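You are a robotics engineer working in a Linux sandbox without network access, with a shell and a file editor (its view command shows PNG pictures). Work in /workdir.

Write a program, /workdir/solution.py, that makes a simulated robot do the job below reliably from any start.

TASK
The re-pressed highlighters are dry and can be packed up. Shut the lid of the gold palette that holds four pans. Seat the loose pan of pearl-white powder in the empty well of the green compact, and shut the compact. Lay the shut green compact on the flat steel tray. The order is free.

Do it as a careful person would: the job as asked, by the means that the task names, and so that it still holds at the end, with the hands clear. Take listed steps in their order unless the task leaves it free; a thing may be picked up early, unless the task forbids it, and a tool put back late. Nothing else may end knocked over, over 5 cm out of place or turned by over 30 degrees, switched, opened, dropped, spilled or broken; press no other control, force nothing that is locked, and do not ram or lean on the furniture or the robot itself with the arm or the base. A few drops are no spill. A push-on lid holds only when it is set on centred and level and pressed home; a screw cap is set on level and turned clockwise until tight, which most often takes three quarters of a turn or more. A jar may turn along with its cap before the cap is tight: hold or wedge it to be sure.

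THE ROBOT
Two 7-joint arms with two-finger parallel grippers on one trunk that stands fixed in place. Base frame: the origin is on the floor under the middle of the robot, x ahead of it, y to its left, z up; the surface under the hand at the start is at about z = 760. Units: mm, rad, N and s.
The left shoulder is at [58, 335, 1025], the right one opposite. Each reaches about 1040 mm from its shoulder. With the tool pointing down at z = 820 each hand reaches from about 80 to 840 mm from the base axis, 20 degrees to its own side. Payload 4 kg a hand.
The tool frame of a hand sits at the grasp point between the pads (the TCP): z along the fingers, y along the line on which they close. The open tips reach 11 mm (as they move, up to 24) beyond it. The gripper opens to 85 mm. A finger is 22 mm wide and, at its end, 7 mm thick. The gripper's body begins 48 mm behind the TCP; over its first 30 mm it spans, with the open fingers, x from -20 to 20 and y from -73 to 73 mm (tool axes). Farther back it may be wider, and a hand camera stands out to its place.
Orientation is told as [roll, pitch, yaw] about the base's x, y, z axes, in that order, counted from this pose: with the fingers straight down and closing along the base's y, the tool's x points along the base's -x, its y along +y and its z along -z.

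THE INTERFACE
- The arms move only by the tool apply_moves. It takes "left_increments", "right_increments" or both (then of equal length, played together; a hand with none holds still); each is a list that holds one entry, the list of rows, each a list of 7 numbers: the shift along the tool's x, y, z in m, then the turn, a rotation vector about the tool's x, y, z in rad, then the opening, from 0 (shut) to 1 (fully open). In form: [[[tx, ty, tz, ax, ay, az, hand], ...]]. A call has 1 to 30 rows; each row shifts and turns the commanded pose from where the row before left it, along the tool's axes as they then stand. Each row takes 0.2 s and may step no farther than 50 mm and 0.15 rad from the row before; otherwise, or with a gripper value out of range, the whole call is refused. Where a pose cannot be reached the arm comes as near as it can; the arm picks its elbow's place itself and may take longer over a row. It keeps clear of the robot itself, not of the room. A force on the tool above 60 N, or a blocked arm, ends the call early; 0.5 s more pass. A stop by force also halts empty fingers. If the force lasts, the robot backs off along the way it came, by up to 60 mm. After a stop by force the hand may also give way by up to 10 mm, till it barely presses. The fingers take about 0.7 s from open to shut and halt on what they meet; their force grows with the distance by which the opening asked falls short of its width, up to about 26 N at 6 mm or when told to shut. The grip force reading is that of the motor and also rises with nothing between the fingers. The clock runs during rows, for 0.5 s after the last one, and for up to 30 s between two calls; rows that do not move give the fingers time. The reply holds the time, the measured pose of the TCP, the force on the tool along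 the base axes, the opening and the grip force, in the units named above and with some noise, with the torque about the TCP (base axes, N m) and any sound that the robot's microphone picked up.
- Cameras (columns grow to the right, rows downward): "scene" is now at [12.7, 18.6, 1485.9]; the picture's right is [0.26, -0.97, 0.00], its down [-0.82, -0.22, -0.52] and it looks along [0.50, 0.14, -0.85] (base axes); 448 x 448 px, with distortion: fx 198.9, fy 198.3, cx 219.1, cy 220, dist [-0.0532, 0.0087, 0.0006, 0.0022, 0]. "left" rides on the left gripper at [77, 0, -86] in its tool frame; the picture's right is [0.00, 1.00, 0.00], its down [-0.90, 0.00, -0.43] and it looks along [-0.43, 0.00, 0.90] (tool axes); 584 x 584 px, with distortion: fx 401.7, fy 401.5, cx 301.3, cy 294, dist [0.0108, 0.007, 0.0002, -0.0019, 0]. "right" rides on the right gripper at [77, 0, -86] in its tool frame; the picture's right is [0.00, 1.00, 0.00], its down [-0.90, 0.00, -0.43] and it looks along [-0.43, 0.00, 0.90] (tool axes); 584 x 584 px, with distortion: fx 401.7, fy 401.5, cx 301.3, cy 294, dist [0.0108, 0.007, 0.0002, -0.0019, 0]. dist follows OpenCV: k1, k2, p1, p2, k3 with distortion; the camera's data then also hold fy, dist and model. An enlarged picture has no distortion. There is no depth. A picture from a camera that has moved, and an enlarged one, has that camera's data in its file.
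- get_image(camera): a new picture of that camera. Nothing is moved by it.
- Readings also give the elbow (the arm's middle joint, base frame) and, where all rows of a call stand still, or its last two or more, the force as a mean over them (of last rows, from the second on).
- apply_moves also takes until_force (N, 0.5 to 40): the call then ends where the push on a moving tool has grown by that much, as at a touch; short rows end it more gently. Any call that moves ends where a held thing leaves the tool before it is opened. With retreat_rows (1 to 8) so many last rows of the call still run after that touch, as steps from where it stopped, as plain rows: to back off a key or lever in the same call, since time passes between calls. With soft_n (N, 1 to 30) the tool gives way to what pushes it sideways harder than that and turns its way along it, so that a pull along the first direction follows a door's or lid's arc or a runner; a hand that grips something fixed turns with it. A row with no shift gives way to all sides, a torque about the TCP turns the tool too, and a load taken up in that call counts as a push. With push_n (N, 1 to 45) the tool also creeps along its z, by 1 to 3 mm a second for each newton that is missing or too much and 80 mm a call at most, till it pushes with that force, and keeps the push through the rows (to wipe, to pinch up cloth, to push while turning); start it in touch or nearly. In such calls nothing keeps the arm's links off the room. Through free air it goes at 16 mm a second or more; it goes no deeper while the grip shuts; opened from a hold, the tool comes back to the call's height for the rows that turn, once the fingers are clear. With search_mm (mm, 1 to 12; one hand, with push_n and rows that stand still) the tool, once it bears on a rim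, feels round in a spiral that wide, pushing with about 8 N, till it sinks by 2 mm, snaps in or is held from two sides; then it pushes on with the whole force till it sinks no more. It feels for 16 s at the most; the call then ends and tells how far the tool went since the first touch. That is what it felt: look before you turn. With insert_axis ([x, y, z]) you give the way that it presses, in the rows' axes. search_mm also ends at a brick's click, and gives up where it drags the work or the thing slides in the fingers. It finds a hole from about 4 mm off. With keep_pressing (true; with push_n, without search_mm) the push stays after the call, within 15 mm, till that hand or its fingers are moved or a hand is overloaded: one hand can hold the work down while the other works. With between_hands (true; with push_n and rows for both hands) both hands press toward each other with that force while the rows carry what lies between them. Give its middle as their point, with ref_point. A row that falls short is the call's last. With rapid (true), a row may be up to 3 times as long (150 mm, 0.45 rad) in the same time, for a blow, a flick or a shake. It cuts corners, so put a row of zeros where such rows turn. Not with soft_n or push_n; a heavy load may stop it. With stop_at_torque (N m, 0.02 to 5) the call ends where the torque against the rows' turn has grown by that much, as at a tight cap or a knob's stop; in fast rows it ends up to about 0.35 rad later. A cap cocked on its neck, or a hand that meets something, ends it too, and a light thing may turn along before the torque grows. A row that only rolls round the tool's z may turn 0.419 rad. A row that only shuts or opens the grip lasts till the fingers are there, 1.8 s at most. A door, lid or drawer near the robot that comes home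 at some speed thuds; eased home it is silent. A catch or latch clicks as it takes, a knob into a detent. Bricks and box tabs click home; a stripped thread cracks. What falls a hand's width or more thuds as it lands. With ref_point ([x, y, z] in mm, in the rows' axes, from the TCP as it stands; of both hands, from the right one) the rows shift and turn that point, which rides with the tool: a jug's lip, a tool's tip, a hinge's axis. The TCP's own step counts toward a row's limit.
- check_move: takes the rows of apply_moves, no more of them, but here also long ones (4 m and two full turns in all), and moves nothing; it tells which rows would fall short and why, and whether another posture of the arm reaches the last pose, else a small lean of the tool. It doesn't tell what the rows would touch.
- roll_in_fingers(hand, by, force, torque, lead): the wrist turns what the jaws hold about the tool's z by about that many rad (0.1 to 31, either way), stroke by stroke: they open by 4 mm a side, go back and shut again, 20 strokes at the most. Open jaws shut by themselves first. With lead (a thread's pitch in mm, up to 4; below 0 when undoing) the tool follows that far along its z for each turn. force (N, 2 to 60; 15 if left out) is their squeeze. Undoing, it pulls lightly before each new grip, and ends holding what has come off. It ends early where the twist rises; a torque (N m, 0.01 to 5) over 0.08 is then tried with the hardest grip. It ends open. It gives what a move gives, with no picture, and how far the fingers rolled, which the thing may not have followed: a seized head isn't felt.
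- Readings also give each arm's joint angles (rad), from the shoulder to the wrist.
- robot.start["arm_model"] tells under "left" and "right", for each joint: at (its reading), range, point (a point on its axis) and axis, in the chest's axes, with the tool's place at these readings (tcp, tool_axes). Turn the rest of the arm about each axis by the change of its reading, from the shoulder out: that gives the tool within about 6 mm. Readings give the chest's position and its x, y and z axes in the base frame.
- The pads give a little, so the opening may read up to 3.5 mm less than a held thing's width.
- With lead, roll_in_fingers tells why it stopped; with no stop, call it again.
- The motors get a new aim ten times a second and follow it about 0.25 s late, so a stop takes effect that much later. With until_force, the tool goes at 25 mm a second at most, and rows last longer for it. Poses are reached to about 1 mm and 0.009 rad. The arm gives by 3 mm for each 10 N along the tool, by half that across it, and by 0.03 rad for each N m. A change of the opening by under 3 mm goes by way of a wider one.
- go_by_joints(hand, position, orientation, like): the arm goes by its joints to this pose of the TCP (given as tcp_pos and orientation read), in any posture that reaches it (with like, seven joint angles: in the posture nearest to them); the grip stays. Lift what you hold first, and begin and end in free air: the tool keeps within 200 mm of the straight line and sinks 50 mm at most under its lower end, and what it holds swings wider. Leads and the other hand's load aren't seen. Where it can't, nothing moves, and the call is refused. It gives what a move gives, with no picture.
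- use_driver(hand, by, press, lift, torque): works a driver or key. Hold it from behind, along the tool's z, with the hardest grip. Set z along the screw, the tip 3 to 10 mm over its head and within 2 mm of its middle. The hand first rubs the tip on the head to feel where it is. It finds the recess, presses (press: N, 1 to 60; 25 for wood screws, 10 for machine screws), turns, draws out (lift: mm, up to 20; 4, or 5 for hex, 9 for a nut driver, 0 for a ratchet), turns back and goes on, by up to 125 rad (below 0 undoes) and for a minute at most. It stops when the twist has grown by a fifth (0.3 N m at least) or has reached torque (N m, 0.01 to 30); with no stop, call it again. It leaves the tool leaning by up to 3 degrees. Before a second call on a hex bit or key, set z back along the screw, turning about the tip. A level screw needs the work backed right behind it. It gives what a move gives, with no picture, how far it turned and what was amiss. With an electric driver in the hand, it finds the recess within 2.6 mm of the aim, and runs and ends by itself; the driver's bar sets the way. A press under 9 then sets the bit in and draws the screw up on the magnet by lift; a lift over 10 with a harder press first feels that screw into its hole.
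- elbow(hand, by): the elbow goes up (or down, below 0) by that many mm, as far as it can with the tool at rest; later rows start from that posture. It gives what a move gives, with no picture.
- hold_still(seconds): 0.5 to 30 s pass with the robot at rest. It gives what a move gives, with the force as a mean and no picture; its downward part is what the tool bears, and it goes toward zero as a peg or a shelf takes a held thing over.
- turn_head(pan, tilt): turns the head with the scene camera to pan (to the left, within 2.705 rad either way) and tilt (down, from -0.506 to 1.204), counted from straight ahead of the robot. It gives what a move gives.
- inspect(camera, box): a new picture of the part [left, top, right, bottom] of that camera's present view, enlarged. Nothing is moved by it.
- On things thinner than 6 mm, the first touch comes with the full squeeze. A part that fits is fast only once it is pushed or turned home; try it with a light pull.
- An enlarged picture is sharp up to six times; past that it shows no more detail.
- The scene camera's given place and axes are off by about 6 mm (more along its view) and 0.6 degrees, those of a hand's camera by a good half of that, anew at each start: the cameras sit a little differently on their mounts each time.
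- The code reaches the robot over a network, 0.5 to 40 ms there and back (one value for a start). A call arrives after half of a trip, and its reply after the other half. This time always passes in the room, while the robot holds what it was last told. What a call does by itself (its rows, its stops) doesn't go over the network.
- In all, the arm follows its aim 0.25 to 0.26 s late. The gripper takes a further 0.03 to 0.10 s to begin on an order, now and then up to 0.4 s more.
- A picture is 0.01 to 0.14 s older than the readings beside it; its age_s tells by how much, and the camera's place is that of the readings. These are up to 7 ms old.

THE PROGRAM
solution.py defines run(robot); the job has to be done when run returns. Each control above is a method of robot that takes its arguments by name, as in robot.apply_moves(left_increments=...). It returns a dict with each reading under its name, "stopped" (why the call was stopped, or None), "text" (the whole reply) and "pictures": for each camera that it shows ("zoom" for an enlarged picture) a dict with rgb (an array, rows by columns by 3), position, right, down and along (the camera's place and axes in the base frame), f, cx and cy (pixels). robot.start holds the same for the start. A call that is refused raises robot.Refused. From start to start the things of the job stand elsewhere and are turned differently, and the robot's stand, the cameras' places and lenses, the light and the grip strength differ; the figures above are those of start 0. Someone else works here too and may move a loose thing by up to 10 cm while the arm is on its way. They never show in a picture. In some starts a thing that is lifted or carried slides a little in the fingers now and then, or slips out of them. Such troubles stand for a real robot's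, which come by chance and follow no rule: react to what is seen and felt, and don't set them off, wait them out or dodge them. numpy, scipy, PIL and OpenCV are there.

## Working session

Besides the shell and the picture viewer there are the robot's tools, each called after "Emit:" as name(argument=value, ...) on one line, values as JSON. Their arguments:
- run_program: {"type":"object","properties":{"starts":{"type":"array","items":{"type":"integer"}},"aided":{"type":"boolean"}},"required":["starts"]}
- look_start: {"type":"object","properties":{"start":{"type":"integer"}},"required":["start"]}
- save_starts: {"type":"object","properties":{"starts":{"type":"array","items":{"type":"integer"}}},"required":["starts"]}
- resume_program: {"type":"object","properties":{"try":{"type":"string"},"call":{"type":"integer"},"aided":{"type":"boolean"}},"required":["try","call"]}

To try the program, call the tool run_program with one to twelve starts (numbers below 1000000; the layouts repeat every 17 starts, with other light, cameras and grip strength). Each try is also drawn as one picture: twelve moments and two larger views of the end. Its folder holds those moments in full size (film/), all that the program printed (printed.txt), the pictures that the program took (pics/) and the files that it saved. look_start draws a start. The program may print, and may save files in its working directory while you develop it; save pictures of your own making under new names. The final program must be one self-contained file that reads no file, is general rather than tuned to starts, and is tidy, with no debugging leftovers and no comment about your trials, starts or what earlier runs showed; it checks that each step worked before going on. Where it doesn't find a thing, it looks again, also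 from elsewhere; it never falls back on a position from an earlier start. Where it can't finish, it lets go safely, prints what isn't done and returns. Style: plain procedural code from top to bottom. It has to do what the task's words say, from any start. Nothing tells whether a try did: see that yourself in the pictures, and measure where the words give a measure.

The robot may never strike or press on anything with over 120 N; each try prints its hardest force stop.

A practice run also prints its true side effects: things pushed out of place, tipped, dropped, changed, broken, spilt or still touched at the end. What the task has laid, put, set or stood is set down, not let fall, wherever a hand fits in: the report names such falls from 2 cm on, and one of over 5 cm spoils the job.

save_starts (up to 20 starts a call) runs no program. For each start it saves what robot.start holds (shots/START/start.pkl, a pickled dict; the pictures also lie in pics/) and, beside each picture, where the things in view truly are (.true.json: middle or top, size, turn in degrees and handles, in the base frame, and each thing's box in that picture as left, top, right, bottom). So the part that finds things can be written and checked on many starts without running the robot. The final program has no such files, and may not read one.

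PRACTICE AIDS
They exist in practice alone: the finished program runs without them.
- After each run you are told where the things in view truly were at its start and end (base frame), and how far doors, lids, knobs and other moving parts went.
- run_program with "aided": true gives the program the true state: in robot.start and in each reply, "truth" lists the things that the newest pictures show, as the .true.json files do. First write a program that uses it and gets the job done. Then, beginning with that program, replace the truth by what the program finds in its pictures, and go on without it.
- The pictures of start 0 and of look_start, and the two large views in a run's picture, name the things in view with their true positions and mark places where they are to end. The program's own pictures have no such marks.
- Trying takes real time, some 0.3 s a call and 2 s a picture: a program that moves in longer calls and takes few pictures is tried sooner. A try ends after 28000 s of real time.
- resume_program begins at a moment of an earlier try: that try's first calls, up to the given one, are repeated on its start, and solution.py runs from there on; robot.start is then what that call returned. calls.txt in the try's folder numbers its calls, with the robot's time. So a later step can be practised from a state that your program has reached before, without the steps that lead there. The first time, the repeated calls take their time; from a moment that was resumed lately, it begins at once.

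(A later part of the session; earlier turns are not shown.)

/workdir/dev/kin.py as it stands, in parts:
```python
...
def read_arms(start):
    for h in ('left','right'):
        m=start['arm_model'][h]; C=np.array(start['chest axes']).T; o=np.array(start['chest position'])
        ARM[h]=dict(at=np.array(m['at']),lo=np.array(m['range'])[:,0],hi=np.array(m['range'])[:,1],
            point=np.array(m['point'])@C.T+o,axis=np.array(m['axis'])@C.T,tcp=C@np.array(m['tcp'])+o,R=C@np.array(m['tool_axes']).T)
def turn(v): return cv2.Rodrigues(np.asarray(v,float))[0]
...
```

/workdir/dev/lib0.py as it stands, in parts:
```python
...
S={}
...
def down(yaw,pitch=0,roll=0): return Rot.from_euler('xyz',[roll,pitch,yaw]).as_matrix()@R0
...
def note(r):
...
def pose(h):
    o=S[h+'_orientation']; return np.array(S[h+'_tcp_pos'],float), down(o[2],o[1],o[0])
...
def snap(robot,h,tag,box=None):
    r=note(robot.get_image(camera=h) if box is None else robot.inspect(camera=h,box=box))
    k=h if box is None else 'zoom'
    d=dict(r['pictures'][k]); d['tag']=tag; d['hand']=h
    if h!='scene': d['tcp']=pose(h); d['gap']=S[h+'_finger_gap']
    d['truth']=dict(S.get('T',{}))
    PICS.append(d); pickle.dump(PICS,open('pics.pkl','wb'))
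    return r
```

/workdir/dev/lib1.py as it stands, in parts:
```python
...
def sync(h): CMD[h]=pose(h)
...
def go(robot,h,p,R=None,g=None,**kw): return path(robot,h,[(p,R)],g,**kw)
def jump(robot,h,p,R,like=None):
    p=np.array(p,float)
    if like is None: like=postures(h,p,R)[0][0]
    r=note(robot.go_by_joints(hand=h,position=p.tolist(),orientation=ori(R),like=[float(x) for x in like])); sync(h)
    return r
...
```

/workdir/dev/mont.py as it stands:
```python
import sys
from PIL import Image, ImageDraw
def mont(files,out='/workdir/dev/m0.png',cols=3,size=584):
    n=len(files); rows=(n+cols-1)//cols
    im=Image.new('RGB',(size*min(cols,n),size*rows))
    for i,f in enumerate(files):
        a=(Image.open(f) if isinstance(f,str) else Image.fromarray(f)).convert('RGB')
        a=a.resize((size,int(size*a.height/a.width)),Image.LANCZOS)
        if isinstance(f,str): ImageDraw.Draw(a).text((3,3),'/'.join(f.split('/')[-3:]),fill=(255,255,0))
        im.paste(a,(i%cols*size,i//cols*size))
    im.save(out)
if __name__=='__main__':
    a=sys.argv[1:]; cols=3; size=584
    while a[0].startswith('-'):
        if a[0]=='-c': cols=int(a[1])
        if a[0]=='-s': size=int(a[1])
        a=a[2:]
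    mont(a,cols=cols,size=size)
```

View /workdir/dev/m0.png

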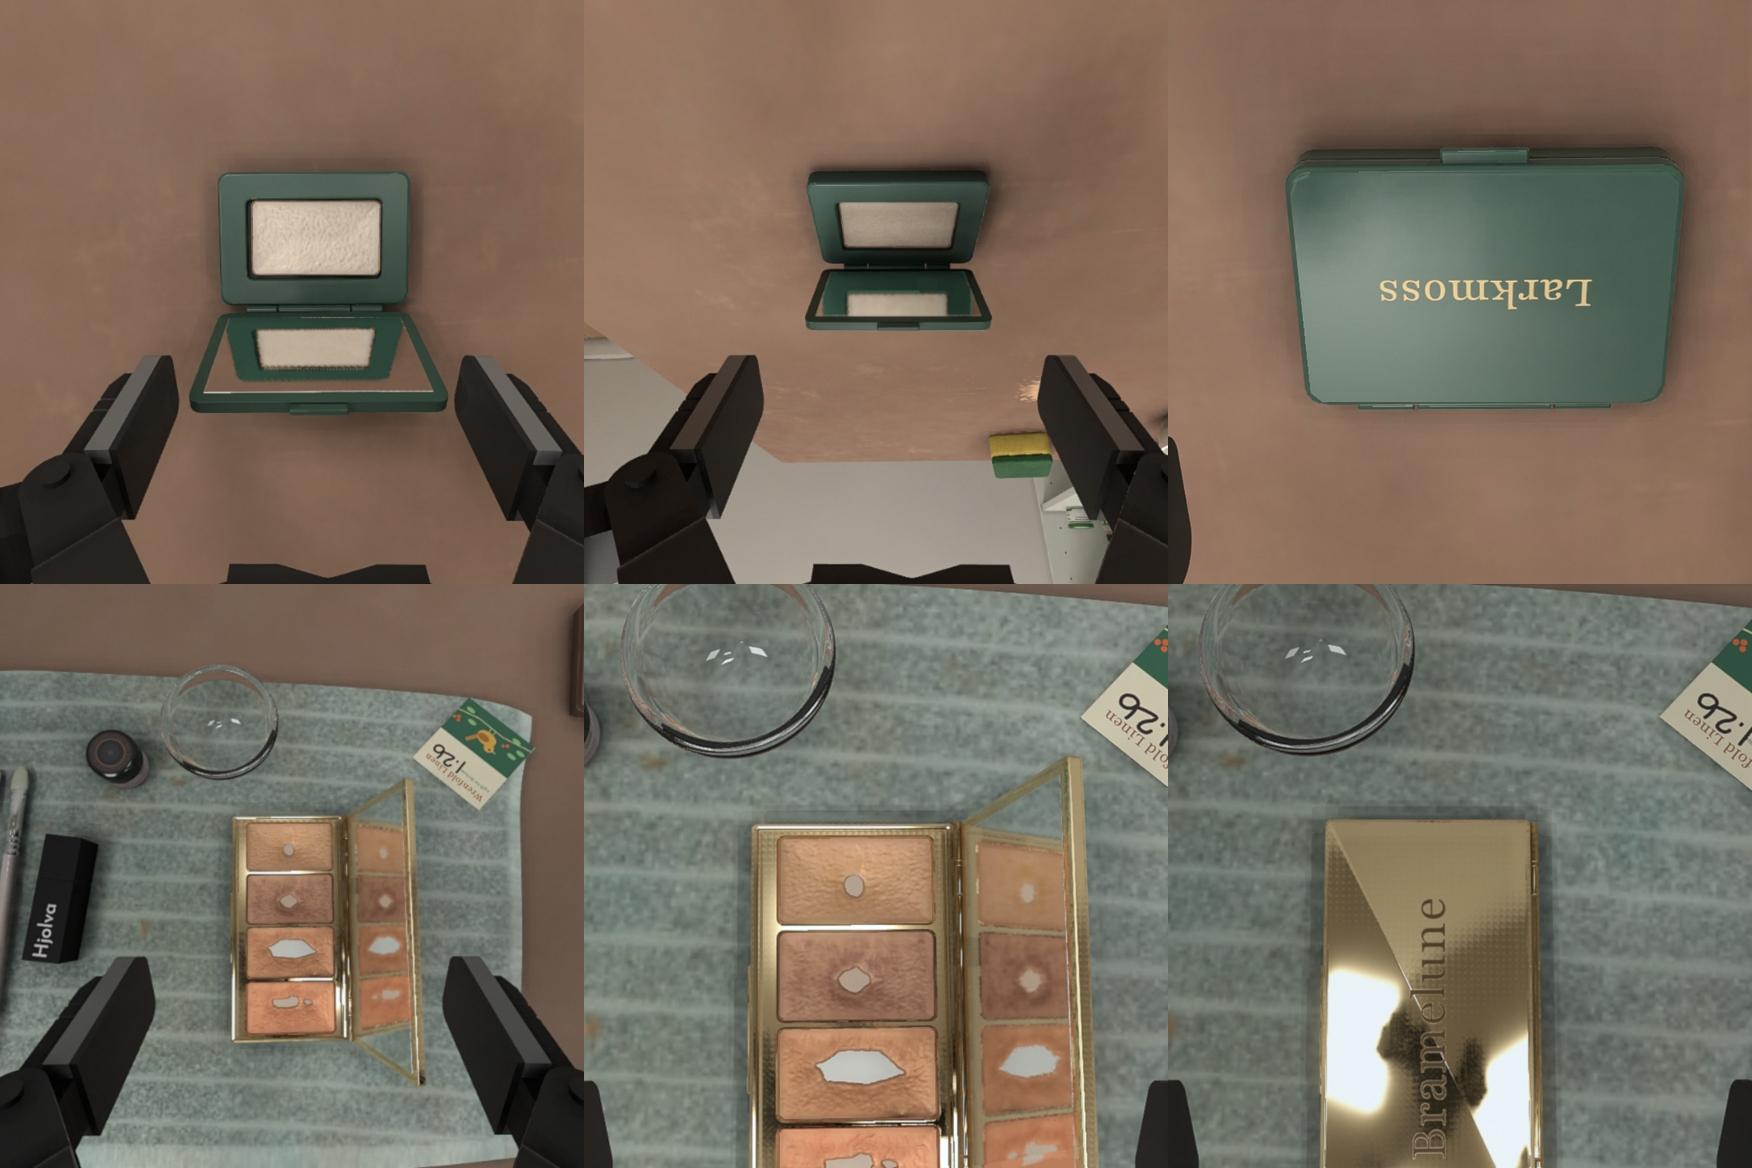

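```bash
cd /workdir; df -h . | tail -1; cat > dev/e4.py <<'E'
def zoom_at(robot,h,tag,p,half):
    tp,R=pose(h); q=R.T@(np.array(p)-tp)-[77,0,-86]; z=q@[-0.43,0,0.903]
    u=292+400*q[1]/z; v=292+400*(q@[-0.903,0,-0.43])/z; s=min(290,max(50,400*half/z))
    u=np.clip(u,s,584-s); v=np.clip(v,s,584-s)
    snap(robot,h,tag,[int(u-s),int(v-s),int(u-s)+int(2*s),int(v-s)+int(2*s)])
def run(robot):
    note(robot.start); read_arms(robot.start); T=S['T']; sync('left'); sync('right')
    for h,s in (('left',1),('right',-1)):
        p=np.array([330,s*600,1000.]); az=np.arctan2(p[1]-s*335,p[0]-58); q7=S[h+'_joint angles'][6]
        jump(robot,h,p,down(az-np.pi+np.sign(q7)*1.6))
        snap(robot,h,'park')
    note(robot.turn_head(pan=0.,tilt=0.92)); snap(robot,'scene','scene')
    for b in ([60,140,190,270],[160,140,290,270],[260,140,390,270]): snap(robot,'scene','scenez',b)
    h='left'; pv=np.array(T['palette lid']['pivot']); up=np.array([0,0,1.])
    R=turn([0,-0.6,0])@down(np.pi)
    jump(robot,h,pv+[-70,30,170],R); snap(robot,h,'pal high')
    go(robot,h,pv+[-45,30,105],R); snap(robot,h,'pal low'); zoom_at(robot,h,'palz',pv+[0,25,10],105)
    c=np.array(T['drying tray']['centre']); az=np.arctan2(c[1]-335,c[0]-58)
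    jump(robot,h,c+[0,0,190],down(az+1.5)); snap(robot,h,'tray')
    go(robot,h,c+[0,0,120],down(az+2.3)); snap(robot,h,'tray')
    jump(robot,h,[330,600,1000.],down(2.5))
    h='right'
    c=np.array(T['powder compact']['centre']); cy=np.radians(T['powder compact']['yaw'])+np.pi/2
    jump(robot,h,c+[0,0,180],down(cy)); snap(robot,h,'comp high')
    go(robot,h,c+[0,0,95]); snap(robot,h,'comp low'); zoom_at(robot,h,'compz',c,60)
    s=-np.sign(S[h+'_joint angles'][6])
    for a,z in ((1.0,95),(2.0,110)):
        go(robot,h,c+[0,0,z],down(cy+s*a)); snap(robot,h,'comp side'); zoom_at(robot,h,'compz',c,60)
    c=np.array(T['pearl highlighter pan']['centre']); py=np.radians(T['pearl highlighter pan']['yaw'])+np.pi/2
    az=np.arctan2(c[1]+335,c[0]-58)
    if np.cos(py-az)>0: py+=np.pi
    go(robot,h,pose(h)[0]+up*60)
    jump(robot,h,c+[0,0,180],down(py)); snap(robot,h,'pan high')
    go(robot,h,c+[0,0,95]); snap(robot,h,'pan low'); zoom_at(robot,h,'panz',c,40)
    snap(robot,h,'fingL',[60,330,220,490]); snap(robot,h,'fingR',[380,330,540,490])
    s=-np.sign(S[h+'_joint angles'][6])
    go(robot,h,c+[0,0,95],down(py+s*1.6)); zoom_at(robot,h,'panz',c,40)
    go(robot,h,c+[0,0,95],down(py+s*3.0)); zoom_at(robot,h,'panz',c,40)
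E
sed -i "s/    PICS.append(d); pickle.dump(PICS,open('pics.pkl','wb'))/    d['rgb']=cv2.imencode('.png',d['rgb'])[1]; pickle.dump(d,open('pics.pkl','ab'))/" dev/lib0.py
cat dev/lib0.py dev/kin.py dev/lib1.py dev/e4.py > solution.py
```

```text
/dev/vda        252G  1.6G   80G   2% /
```

Emit:
run_program(starts=[0,1,5,8,9,10], aided=true)

```text
start 0: the program ran to its end; ended at 58 s after 42 calls; force stops 0; side effects: none; picture: runs/007_start0/film.png
truly, at the start (base frame, mm): palette lid middle [790.0, -37.0, 804.0], turned to 105.0 degrees (shut 0.0, open 180.0); pearl highlighter pan middle [607.0, -25.0, 762.0], turned 172.0 degrees; well of the compact top [530.0, 0.0, 763.0], turned -120.0 degrees; compact lid middle [563.0, -19.0, 792.0], turned to 110.1 degrees (shut 0.0, open 110.0); powder compact middle [530.0, 0.0, 764.0], turned -120.0 degrees; drying tray top [469.0, 268.0, 761.0], turned -121.0 degrees; drying tray middle [469.0, 268.0, 764.0], turned -121.0 degrees; paper towel middle [773.0, -255.0, 761.0], its own corners [[752.0, -177.0, 764.0], [697.0, -283.0, 760.0], [795.0, -333.0, 760.0], [849.0, -227.0, 761.0]], 100% lying open; silicone applicator brush middle [792.0, 169.0, 769.0], turned 0.0 degrees; lipstick cap middle [785.0, 135.0, 775.0], turned 86.0 degrees; makeup spatula middle [785.0, 185.0, 767.0], turned -1.0 degrees; peach highlighter pan middle [742.0, 4.0, 771.0], turned -87.0 degrees; pan tamper middle [800.0, -395.0, 789.0], turned -75.0 degrees; lipstick middle [819.0, 132.0, 775.0], turned 86.0 degrees; copper highlighter pan middle [773.0, 6.0, 771.0], turned -87.0 degrees; sticky note middle [500.0, 550.0, 760.0], its own corners [[462.0, 585.0, 760.0], [465.0, 512.0, 760.0], [538.0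, 514.0, 760.0], [535.0, 588.0, 760.0]], 100% lying open
truly, at the end (base frame, mm): palette lid middle [790.0, -37.0, 804.0], turned to 105.0 degrees (shut 0.0, open 180.0); pearl highlighter pan middle [607.0, -25.0, 762.0], turned 172.0 degrees; well of the compact top [530.0, 0.0, 763.0], turned -120.0 degrees; compact lid middle [563.0, -19.0, 792.0], turned to 110.1 degrees (shut 0.0, open 110.0); powder compact middle [530.0, 0.0, 764.0], turned -120.0 degrees; drying tray top [469.0, 268.0, 761.0], turned -121.0 degrees; peach highlighter pan middle [742.0, 4.0, 771.0], turned -87.0 degrees; copper highlighter pan middle [773.0, 6.0, 771.0], turned -87.0 degrees; highlighter palette middle [788.0, 7.0, 770.0], turned -87.0 degrees; ribbed hand towel middle [798.0, 50.0, 763.0], its own corners [[655.0, 223.0, 763.0], [665.0, -126.0, 763.0], [924.0, -138.0, 763.0], [920.0, 233.0, 763.0]], 100% lying open; lipstick cap middle [785.0, 135.0, 775.0], turned 86.0 degrees; silicone applicator brush middle [792.0, 169.0, 769.0], turned 0.0 degrees; makeup spatula middle [785.0, 185.0, 767.0], turned -1.0 degrees; sticky note middle [500.0, 550.0, 760.0], its own corners [[462.0, 585.0, 760.0], [465.0, 512.0, 760.0], [538.0, 514.0, 760.0], [535.0, 588.0, 760.0]], 100% lying open; sticky note middle [500.0, 650.0, 760.0], its own corners [[461.0, 684.0, 760.0], [466.0, 611.0, 760.0], [539.0, 616.0, 760.0], [534.0, 689.0, 760.0]], 100% lying open; paper towel middle [773.0, -255.0, 761.0], its own corners [[752.0, -177.0, 764.0], [697.0, -283.0, 760.0], [795.0, -333.0, 760.0], [849.0, -227.0, 761.0]], 100% lying open
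truly, parts that move: palette lid turns from 0 (shut) to 180 (open) degrees: 105 at the start, 105 to 105 on the way, 105 at the end; compact lid turns from 0 (shut) to 110 (open) degrees: 110.1 at the start, 110.1 to 110.1 on the way, 110.1 at the end; digital scale tare button slides from 0 (shut) to 2 (open) mm: -0 at the start, -0 to -0 on the way, -0 at the end

start 1: the program ran to its end; ended at 67 s after 42 calls; force stops 0; side effects: none; picture: runs/007_start1/film.png
truly, at the start (base frame, mm): palette lid middle [840.0, -37.0, 804.0], turned to 105.0 degrees (shut 0.0, open 180.0); pearl highlighter pan middle [671.0, -434.0, 762.0], turned 146.0 degrees; well of the compact top [545.0, -271.0, 763.0], turned -168.0 degrees; compact lid middle [553.0, -309.0, 792.0], turned to 110.1 degrees (shut 0.0, open 110.0); powder compact middle [545.0, -271.0, 764.0], turned -168.0 degrees; drying tray top [560.0, 6.0, 761.0], turned 89.0 degrees; drying tray middle [560.0, 6.0, 764.0], turned 89.0 degrees; peach highlighter pan middle [792.0, 5.0, 771.0], turned -87.0 degrees; copper highlighter pan middle [823.0, 6.0, 771.0], turned -87.0 degrees; highlighter palette middle [838.0, 7.0, 770.0], turned -87.0 degrees; lipstick cap middle [835.0, 135.0, 775.0], turned 86.0 degrees; ribbed hand towel middle [848.0, 50.0, 763.0], its own corners [[705.0, 223.0, 763.0], [715.0, -126.0, 763.0], [974.0, -138.0, 763.0], [970.0, 234.0, 763.0]], 100% lying open; bronze highlighter pan middle [853.0, 8.0, 771.0], turned -87.0 degrees
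truly, at the end (base frame, mm): palette lid middle [840.0, -37.0, 804.0], turned to 105.0 degrees (shut 0.0, open 180.0); pearl highlighter pan middle [671.0, -434.0, 762.0], turned 146.0 degrees; well of the compact top [545.0, -271.0, 763.0], turned -168.0 degrees; compact lid middle [553.0, -309.0, 792.0], turned to 110.1 degrees (shut 0.0, open 110.0); powder compact middle [545.0, -271.0, 764.0], turned -168.0 degrees; drying tray top [560.0, 6.0, 761.0], turned 89.0 degrees; pan tamper middle [850.0, -395.0, 789.0], turned -75.0 degrees; sponge middle [740.0, -650.0, 776.0]; paper towel middle [823.0, -255.0, 761.0], its own corners [[802.0, -177.0, 764.0], [747.0, -283.0, 760.0], [845.0, -333.0, 760.0], [899.0, -226.0, 761.0]], 100% lying open; sticky note middle [550.0, 550.0, 760.0], its own corners [[512.0, 585.0, 760.0], [515.0, 512.0, 760.0], [588.0, 515.0, 760.0], [585.0, 588.0, 760.0]], 100% lying open; sticky note middle [550.0, 650.0, 760.0], its own corners [[511.0, 684.0, 760.0], [516.0, 611.0, 760.0], [589.0, 616.0, 760.0], [584.0, 689.0, 760.0]], 100% lying open; compact lid middle [980.0, -325.0, 771.0], turned to -0.0 degrees (shut 0.0, open 110.0); compact lid middle [1011.0, -209.0, 771.0], turned to -0.0 degrees (shut 0.0, open 110.0); cut gift card middle [948.0, -101.0, 766.0], turned 52.0 degrees
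truly, parts that move: palette lid turns from 0 (shut) to 180 (open) degrees: 105 at the start, 105 to 105 on the way, 105 at the end; compact lid turns from 0 (shut) to 110 (open) degrees: 110.1 at the start, 110.1 to 110.1 on the way, 110.1 at the end; compact lid turns from 0 (shut) to 110 (open) degrees: 110.1 at the start, 110.1 to 110.1 on the way, 110.1 at the end; dial turns from 0 (shut) to 355 (open) degrees: 0 at the start, 0 to 0 on the way, 0 at the end; compact lid turns from 0 (shut) to 110 (open) degrees: -0 at the start, -0 to -0 on the way, -0 at the end; compact lid turns from 0 (shut) to 110 (open) degrees: -0 at the start, -0 to -0 on the way, -0 at the end

start 5: the program ran to its end; ended at 71 s after 42 calls; force stops 0; side effects: none; picture: runs/007_start5/film.png
truly, at the start (base frame, mm): palette lid middle [790.0, -37.0, 804.0], turned to 105.0 degrees (shut 0.0, open 180.0); pearl highlighter pan middle [462.0, -473.0, 762.0], turned 104.0 degrees; well of the compact top [607.0, -251.0, 763.0], turned -20.0 degrees; compact lid middle [620.0, -215.0, 792.0], turned to 110.1 degrees (shut 0.0, open 110.0); powder compact middle [607.0, -251.0, 764.0], turned -20.0 degrees; drying tray top [533.0, -20.0, 761.0], turned -99.0 degrees; drying tray middle [533.0, -20.0, 764.0], turned -99.0 degrees; peach highlighter pan middle [742.0, 4.0, 771.0], turned -87.0 degrees; copper highlighter pan middle [773.0, 6.0, 771.0], turned -87.0 degrees; highlighter palette middle [788.0, 7.0, 770.0], turned -87.0 degrees; lipstick cap middle [785.0, 135.0, 775.0], turned 86.0 degrees; ribbed hand towel middle [798.0, 50.0, 763.0], its own corners [[655.0, 223.0, 763.0], [665.0, -126.0, 763.0], [924.0, -138.0, 763.0], [920.0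, 233.0, 763.0]], 100% lying open; bronze highlighter pan middle [803.0, 8.0, 771.0], turned -87.0 degrees; silicone applicator brush middle [792.0, 169.0, 769.0], turned 0.0 degrees; makeup spatula middle [785.0, 185.0, 767.0], turned -1.0 degrees; lipstick middle [819.0, 132.0, 775.0], turned 86.0 degrees
truly, at the end (base frame, mm): palette lid middle [790.0, -37.0, 804.0], turned to 105.0 degrees (shut 0.0, open 180.0); pearl highlighter pan middle [462.0, -473.0, 762.0], turned 104.0 degrees; well of the compact top [607.0, -251.0, 763.0], turned -20.0 degrees; compact lid middle [620.0, -215.0, 792.0], turned to 110.1 degrees (shut 0.0, open 110.0); powder compact middle [607.0, -251.0, 764.0], turned -20.0 degrees; drying tray top [533.0, -20.0, 761.0], turned -99.0 degrees; sticky note middle [500.0, 650.0, 760.0], its own corners [[461.0, 684.0, 760.0], [466.0, 611.0, 760.0], [539.0, 616.0, 760.0], [534.0, 689.0, 760.0]], 100% lying open; sticky note middle [500.0, 550.0, 760.0], its own corners [[462.0, 585.0, 760.0], [465.0, 512.0, 760.0], [538.0, 514.0, 760.0], [535.0, 588.0, 760.0]], 100% lying open; sponge middle [690.0, -650.0, 776.0]; pan tamper middle [800.0, -395.0, 789.0], turned -75.0 degrees; paper towel middle [773.0, -255.0, 761.0], its own corners [[752.0, -177.0, 764.0], [697.0, -283.0, 760.0], [795.0, -333.0, 760.0], [849.0, -227.0, 761.0]], 100% lying open; porcelain mixing dish middle [845.0, -550.0, 775.0], turned -90.0 degrees; dial middle [850.0, -680.0, 808.0], turned to 0.0 degrees (shut 0.0, open 355.0); kitchen timer middle [850.0, -680.0, 777.0], turned -110.0 degrees
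truly, parts that move: palette lid turns from 0 (shut) to 180 (open) degrees: 105 at the start, 105 to 105 on the way, 105 at the end; compact lid turns from 0 (shut) to 110 (open) degrees: 110.1 at the start, 110.1 to 110.1 on the way, 110.1 at the end; digital scale tare button slides from 0 (shut) to 2 (open) mm: -0 at the start, -0 to -0 on the way, -0 at the end; dial turns from 0 (shut) to 355 (open) degrees: 0 at the start, 0 to 0 on the way, 0 at the end

start 8: the program ran to its end; ended at 58 s after 42 calls; force stops 0; side effects: none; picture: runs/007_start8/film.png
truly, at the start (base frame, mm): palette lid middle [840.0, 13.0, 804.0], turned to 105.0 degrees (shut 0.0, open 180.0); pearl highlighter pan middle [444.0, -369.0, 762.0], turned -150.0 degrees; well of the compact top [470.0, 35.0, 763.0], turned 147.0 degrees; compact lid middle [449.0, 3.0, 792.0], turned to 110.1 degrees (shut 0.0, open 110.0); powder compact middle [470.0, 35.0, 764.0], turned 147.0 degrees; drying tray top [494.0, 334.0, 761.0], turned 126.0 degrees; drying tray middle [494.0, 334.0, 764.0], turned 126.0 degrees; paper towel middle [823.0, -205.0, 761.0], its own corners [[802.0, -127.0, 764.0], [747.0, -233.0, 760.0], [845.0, -283.0, 760.0], [899.0, -177.0, 761.0]], 100% lying open; lipstick cap middle [835.0, 185.0, 775.0], turned 86.0 degrees; peach highlighter pan middle [792.0, 54.0, 771.0], turned -87.0 degrees; silicone applicator brush middle [842.0, 219.0, 769.0], turned 0.0 degrees; makeup spatula middle [836.0, 235.0, 767.0], turned -1.0 degrees; pan tamper middle [850.0, -345.0, 789.0], turned -75.0 degrees
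truly, at the end (base frame, mm): palette lid middle [840.0, 13.0, 804.0], turned to 105.0 degrees (shut 0.0, open 180.0); pearl highlighter pan middle [444.0, -369.0, 762.0], turned -150.0 degrees; well of the compact top [470.0, 35.0, 763.0], turned 147.0 degrees; compact lid middle [449.0, 3.0, 792.0], turned to 110.1 degrees (shut 0.0, open 110.0); powder compact middle [470.0, 35.0, 764.0], turned 147.0 degrees; drying tray top [494.0, 334.0, 761.0], turned 126.0 degrees; sticky note middle [550.0, 600.0, 760.0], its own corners [[512.0, 635.0, 760.0], [515.0, 562.0, 760.0], [588.0, 564.0, 760.0], [585.0, 638.0, 760.0]], 100% lying open; sticky note middle [550.0, 700.0, 760.0], its own corners [[511.0, 734.0, 760.0], [516.0, 661.0, 760.0], [589.0, 665.0, 760.0], [584.0, 739.0, 760.0]], 100% lying open; sponge middle [740.0, -600.0, 776.0]; drying tray middle [494.0, 334.0, 764.0], turned 126.0 degrees; pan tamper middle [850.0, -345.0, 789.0], turned -75.0 degrees; paper towel middle [823.0, -205.0, 761.0], its own corners [[802.0, -127.0, 764.0], [747.0, -233.0, 760.0], [845.0, -283.0, 760.0], [899.0, -177.0, 761.0]], 100% lying open
truly, parts that move: palette lid turns from 0 (shut) to 180 (open) degrees: 105 at the start, 105 to 105 on the way, 105 at the end; compact lid turns from 0 (shut) to 110 (open) degrees: 110.1 at the start, 110.1 to 110.1 on the way, 110.1 at the end

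start 9: the program ran to its end; ended at 62 s after 42 calls; force stops 0; side effects: none; picture: runs/007_start9/film.png
truly, at the start (base frame, mm): palette lid middle [840.0, -37.0, 804.0], turned to 105.0 degrees (shut 0.0, open 180.0); pearl highlighter pan middle [584.0, -286.0, 762.0], turned -72.0 degrees; well of the compact top [670.0, -126.0, 763.0], turned 96.0 degrees; compact lid middle [632.0, -130.0, 792.0], turned to 110.1 degrees (shut 0.0, open 110.0); powder compact middle [670.0, -126.0, 764.0], turned 96.0 degrees; drying tray top [488.0, 255.0, 761.0], turned -77.0 degrees; drying tray middle [488.0, 255.0, 764.0], turned -77.0 degrees; peach highlighter pan middle [792.0, 5.0, 771.0], turned -87.0 degrees; lipstick cap middle [835.0, 135.0, 775.0], turned 86.0 degrees; silicone applicator brush middle [842.0, 169.0, 769.0], turned 0.0 degrees; copper highlighter pan middle [823.0, 6.0, 771.0], turned -87.0 degrees; makeup spatula middle [835.0, 185.0, 767.0], turned -1.0 degrees; highlighter palette middle [838.0, 7.0, 770.0], turned -87.0 degrees; ribbed hand towel middle [848.0, 50.0, 763.0], its own corners [[705.0, 223.0, 763.0], [715.0, -126.0, 763.0], [974.0, -138.0, 763.0], [970.0, 234.0, 763.0]], 100% lying open; lipstick middle [869.0, 133.0, 775.0], turned 86.0 degrees; bronze highlighter pan middle [853.0, 8.0, 771.0], turned -87.0 degrees
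truly, at the end (base frame, mm): palette lid middle [840.0, -37.0, 804.0], turned to 105.0 degrees (shut 0.0, open 180.0); pearl highlighter pan middle [584.0, -286.0, 762.0], turned -72.0 degrees; well of the compact top [670.0, -126.0, 763.0], turned 96.0 degrees; compact lid middle [632.0, -130.0, 792.0], turned to 110.1 degrees (shut 0.0, open 110.0); powder compact middle [670.0, -126.0, 764.0], turned 96.0 degrees; drying tray top [488.0, 255.0, 761.0], turned -77.0 degrees; paper towel middle [823.0, -255.0, 761.0], its own corners [[802.0, -177.0, 764.0], [747.0, -283.0, 760.0], [845.0, -333.0, 760.0], [899.0, -226.0, 761.0]], 100% lying open; sticky note middle [550.0, 650.0, 760.0], its own corners [[511.0, 684.0, 760.0], [516.0, 611.0, 760.0], [589.0, 616.0, 760.0], [584.0, 689.0, 760.0]], 100% lying open; sticky note middle [550.0, 550.0, 760.0], its own corners [[512.0, 585.0, 760.0], [515.0, 512.0, 760.0], [588.0, 515.0, 760.0], [585.0, 588.0, 760.0]], 100% lying open; peach highlighter pan middle [792.0, 5.0, 771.0], turned -87.0 degrees; copper highlighter pan middle [823.0, 6.0, 771.0], turned -87.0 degrees; highlighter palette middle [838.0, 7.0, 770.0], turned -87.0 degrees; sponge middle [740.0, -650.0, 776.0]; compact lid middle [980.0, -325.0, 771.0], turned to -0.0 degrees (shut 0.0, open 110.0); bronze highlighter pan middle [853.0, 8.0, 771.0], turned -87.0 degrees; porcelain mixing dish middle [895.0, -550.0, 775.0], turned -90.0 degrees
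truly, parts that move: palette lid turns from 0 (shut) to 180 (open) degrees: 105 at the start, 105 to 105 on the way, 105 at the end; compact lid turns from 0 (shut) to 110 (open) degrees: 110.1 at the start, 110.1 to 110.1 on the way, 110.1 at the end; compact lid turns from 0 (shut) to 110 (open) degrees: 110.1 at the start, 110.1 to 110.1 on the way, 110.1 at the end; compact lid turns from 0 (shut) to 110 (open) degrees: -0 at the start, -0 to -0 on the way, -0 at the end

start 10: the program ran to its end; ended at 71 s after 42 calls; force stops 0; side effects: none; picture: runs/007_start10/film.png
truly, at the start (base frame, mm): palette lid middle [740.0, 13.0, 804.0], turned to 105.0 degrees (shut 0.0, open 180.0); pearl highlighter pan middle [385.0, 28.0, 762.0], turned -95.0 degrees; well of the compact top [431.0, 125.0, 763.0], turned 37.0 degrees; compact lid middle [408.0, 156.0, 792.0], turned to 110.1 degrees (shut 0.0, open 110.0); powder compact middle [431.0, 125.0, 764.0], turned 37.0 degrees; drying tray top [414.0, 314.0, 761.0], turned 86.0 degrees; drying tray middle [414.0, 314.0, 764.0], turned 86.0 degrees; face cloth middle [760.0, 435.0, 773.0], its own corners [[623.0, 575.0, 768.0], [627.0, 311.0, 767.0], [893.0, 313.0, 775.0], [890.0, 559.0, 775.0]], 100% lying open; face cloth middle [767.0, 424.0, 763.0], its own corners [[626.0, 554.0, 763.0], [640.0, 292.0, 763.0], [911.0, 308.0, 763.0], [898.0, 554.0, 763.0]], 100% lying open; makeup spatula middle [736.0, 235.0, 767.0], turned -1.0 degrees; face cloth middle [780.0, 422.0, 768.0], its own corners [[641.0, 553.0, 768.0], [659.0, 292.0, 769.0], [925.0, 306.0, 768.0], [909.0, 552.0, 768.0]], 100% lying open; silicone applicator brush middle [742.0, 219.0, 769.0], turned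 0.0 degrees; lipstick cap middle [735.0, 185.0, 775.0], turned 86.0 degrees; alcohol bottle cap middle [876.0, 354.0, 871.0], turned -110.0 degrees; sticky note middle [450.0, 600.0, 760.0], its own corners [[412.0, 635.0, 760.0], [415.0, 562.0, 760.0], [488.0, 565.0, 760.0], [485.0, 638.0, 760.0]], 100% lying open; rubbing alcohol bottle middle [875.0, 354.0, 824.0], turned -110.0 degrees
truly, at the end (base frame, mm): pearl highlighter pan middle [385.0, 28.0, 762.0], turned -95.0 degrees; well of the compact top [431.0, 125.0, 763.0], turned 37.0 degrees; compact lid middle [408.0, 156.0, 792.0], turned to 110.1 degrees (shut 0.0, open 110.0); powder compact middle [431.0, 125.0, 764.0], turned 37.0 degrees; drying tray top [414.0, 314.0, 761.0], turned 86.0 degrees; sticky note middle [450.0, 600.0, 760.0], its own corners [[412.0, 635.0, 760.0], [415.0, 562.0, 760.0], [488.0, 565.0, 760.0], [485.0, 638.0, 760.0]], 100% lying open; sticky note middle [450.0, 700.0, 760.0], its own corners [[411.0, 734.0, 760.0], [416.0, 661.0, 760.0], [489.0, 666.0, 760.0], [484.0, 739.0, 760.0]], 100% lying open; drying tray middle [414.0, 314.0, 764.0], turned 86.0 degrees; ribbed hand towel middle [748.0, 100.0, 763.0], its own corners [[605.0, 273.0, 763.0], [615.0, -76.0, 763.0], [874.0, -88.0, 763.0], [870.0, 283.0, 763.0]], 100% lying open; lipstick cap middle [735.0, 185.0, 775.0], turned 86.0 degrees; silicone applicator brush middle [742.0, 219.0, 769.0], turned 0.0 degrees; makeup spatula middle [736.0, 235.0, 767.0], turned -1.0 degrees; paper towel middle [723.0, -205.0, 761.0], its own corners [[702.0, -127.0, 764.0], [647.0, -233.0, 760.0], [745.0, -283.0, 760.0], [799.0, -177.0, 761.0]], 100% lying open
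truly, parts that move: palette lid turns from 0 (shut) to 180 (open) degrees: 105 at the start, 105 to 105 on the way, 105 at the end; compact lid turns from 0 (shut) to 110 (open) degrees: 110.1 at the start, 110.1 to 110.1 on the way, 110.1 at the end; digital scale tare button slides from 0 (shut) to 2 (open) mm: -0 at the start, -0 to -0 on the way, -0 at the end
```

```bash
cd /workdir; du -sh runs/*
```

```text
1.1M	runs/002_start1
26M	runs/003_start3
32M	runs/004_start2
32M	runs/005_start2
58M	runs/006_start2
23M	runs/007_start0
22M	runs/007_start1
22M	runs/007_start10
21M	runs/007_start5
22M	runs/007_start8
22M	runs/007_start9
```

```bash
cd /workdir/dev; cat > ld.py <<'E'
import pickle,cv2,glob,numpy as np
from mont import mont
np.set_printoptions(precision=2,suppress=True,linewidth=170)
def load(run):
    out=[]
    with open(glob.glob(f'/workdir/runs/{run}/pics.pkl')[0],'rb') as f:
        while True:
            try: d=pickle.load(f)
            except EOFError: break
            d['rgb']=cv2.imdecode(d['rgb'],1); out.append(d)
    return out
RUNS=['007_start%d'%s for s in (0,1,5,8,9,10)]
E
cat > v0.py <<'E'
from ld import *
def project(pic,P):
    Q=(np.asarray(P,float)-pic['position'])@np.array([pic['right'],pic['down'],pic['along']]).T
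    z=np.maximum(Q[...,2],1.0); x,y=Q[...,0]/z,Q[...,1]/z
    k1,k2,p1,p2,k3=pic.get('dist',np.zeros(5)); r=np.minimum(x*x+y*y,4.0); s=1+r*(k1+r*(k2+r*k3))
    return np.stack([pic['f']*(x*s+2*p1*x*y+p2*(r+2*x*x))+pic['cx'],pic.get('fy',pic['f'])*(y*s+p1*(r+2*y*y)+2*p2*x*y)+pic['cy']],-1)
def plan(pic,x0,x1,y0,y1,z,res):
    X,Y=np.meshgrid(np.arange(x0,x1,res),np.arange(y0,y1,res),indexing='ij')
    uv=project(pic,np.stack([X,Y,X*0+z],-1)).astype(np.float32)
    ok=(uv>0).all(-1)&(uv<pic['rgb'].shape[0]-1).all(-1)
    return cv2.remap(pic['rgb'],uv[...,0],uv[...,1],cv2.INTER_LINEAR),ok
if __name__=='__main__':
    ims=[]
    for r in RUNS:
        P=load(r); im=None
        for p in P:
            if p['tag'].startswith('scene'):
                a,ok=plan(p,250,1000,-700,700,764,1.6)
                if im is None: im=a
                else: im[ok]=a[ok]
        ims.append(im[::-1,::-1])
    cv2.imwrite('m0.png',np.vstack([np.hstack(ims[i:i+2]) for i in (0,2,4)])[...,::-1])
E
python3 v0.py
```

```text
(no output)
```

View /workdir/dev/m0.png

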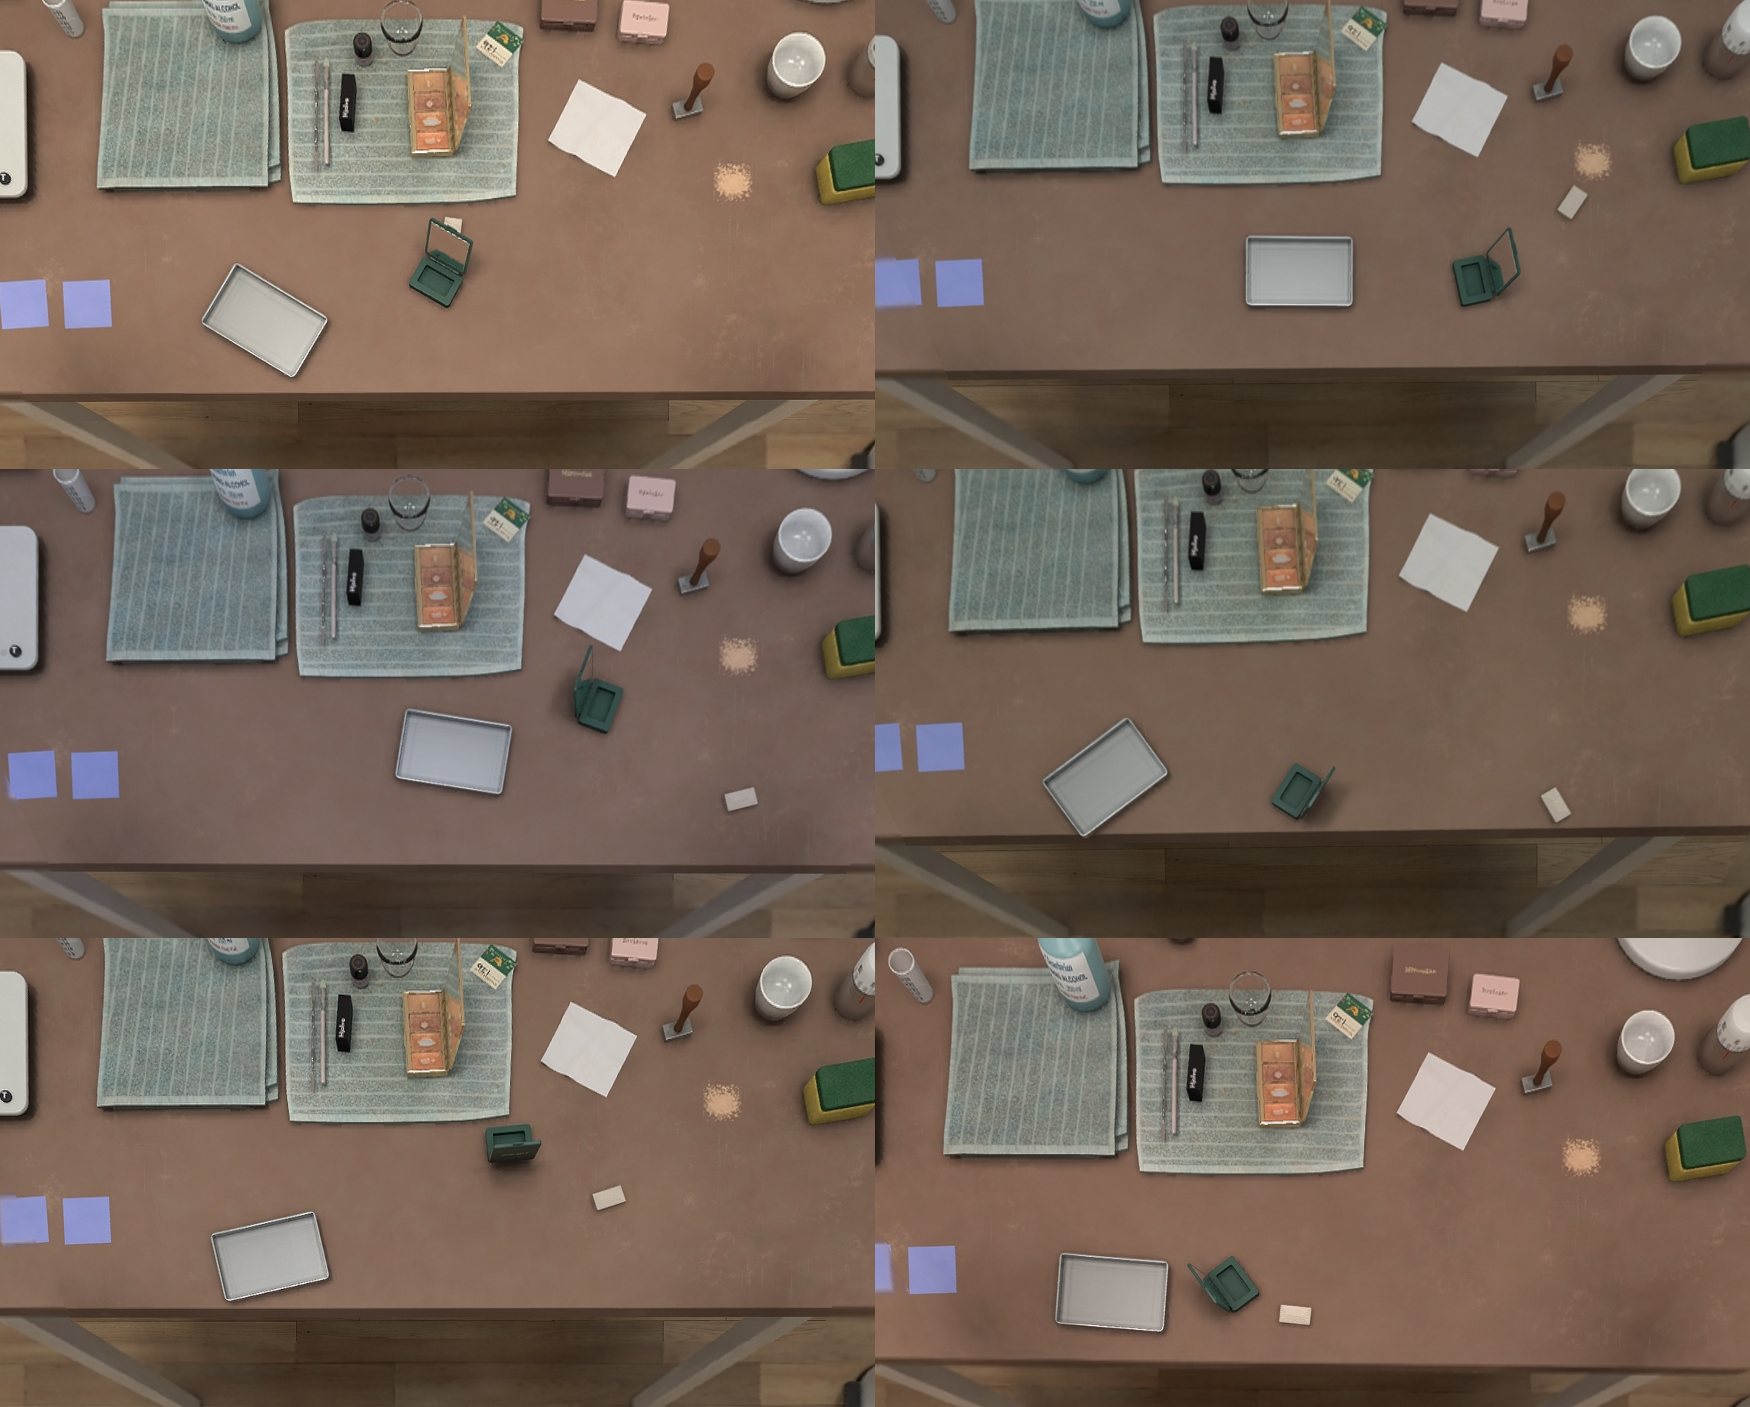

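```bash
cd /workdir/dev; python3 -c "
from ld import *
ims=[]
for r in RUNS:
    P=load(r); d={}
    for p in P: d.setdefault(p['tag'],[]).append(p['rgb'])
    ims+=[d['palz'][0],d['tray'][0],d['compz'][0],d['pan high'][0],d['panz'][0],d['fingL'][0]]
mont(ims,cols=6,size=310)
"
```

```text
(no output)
```

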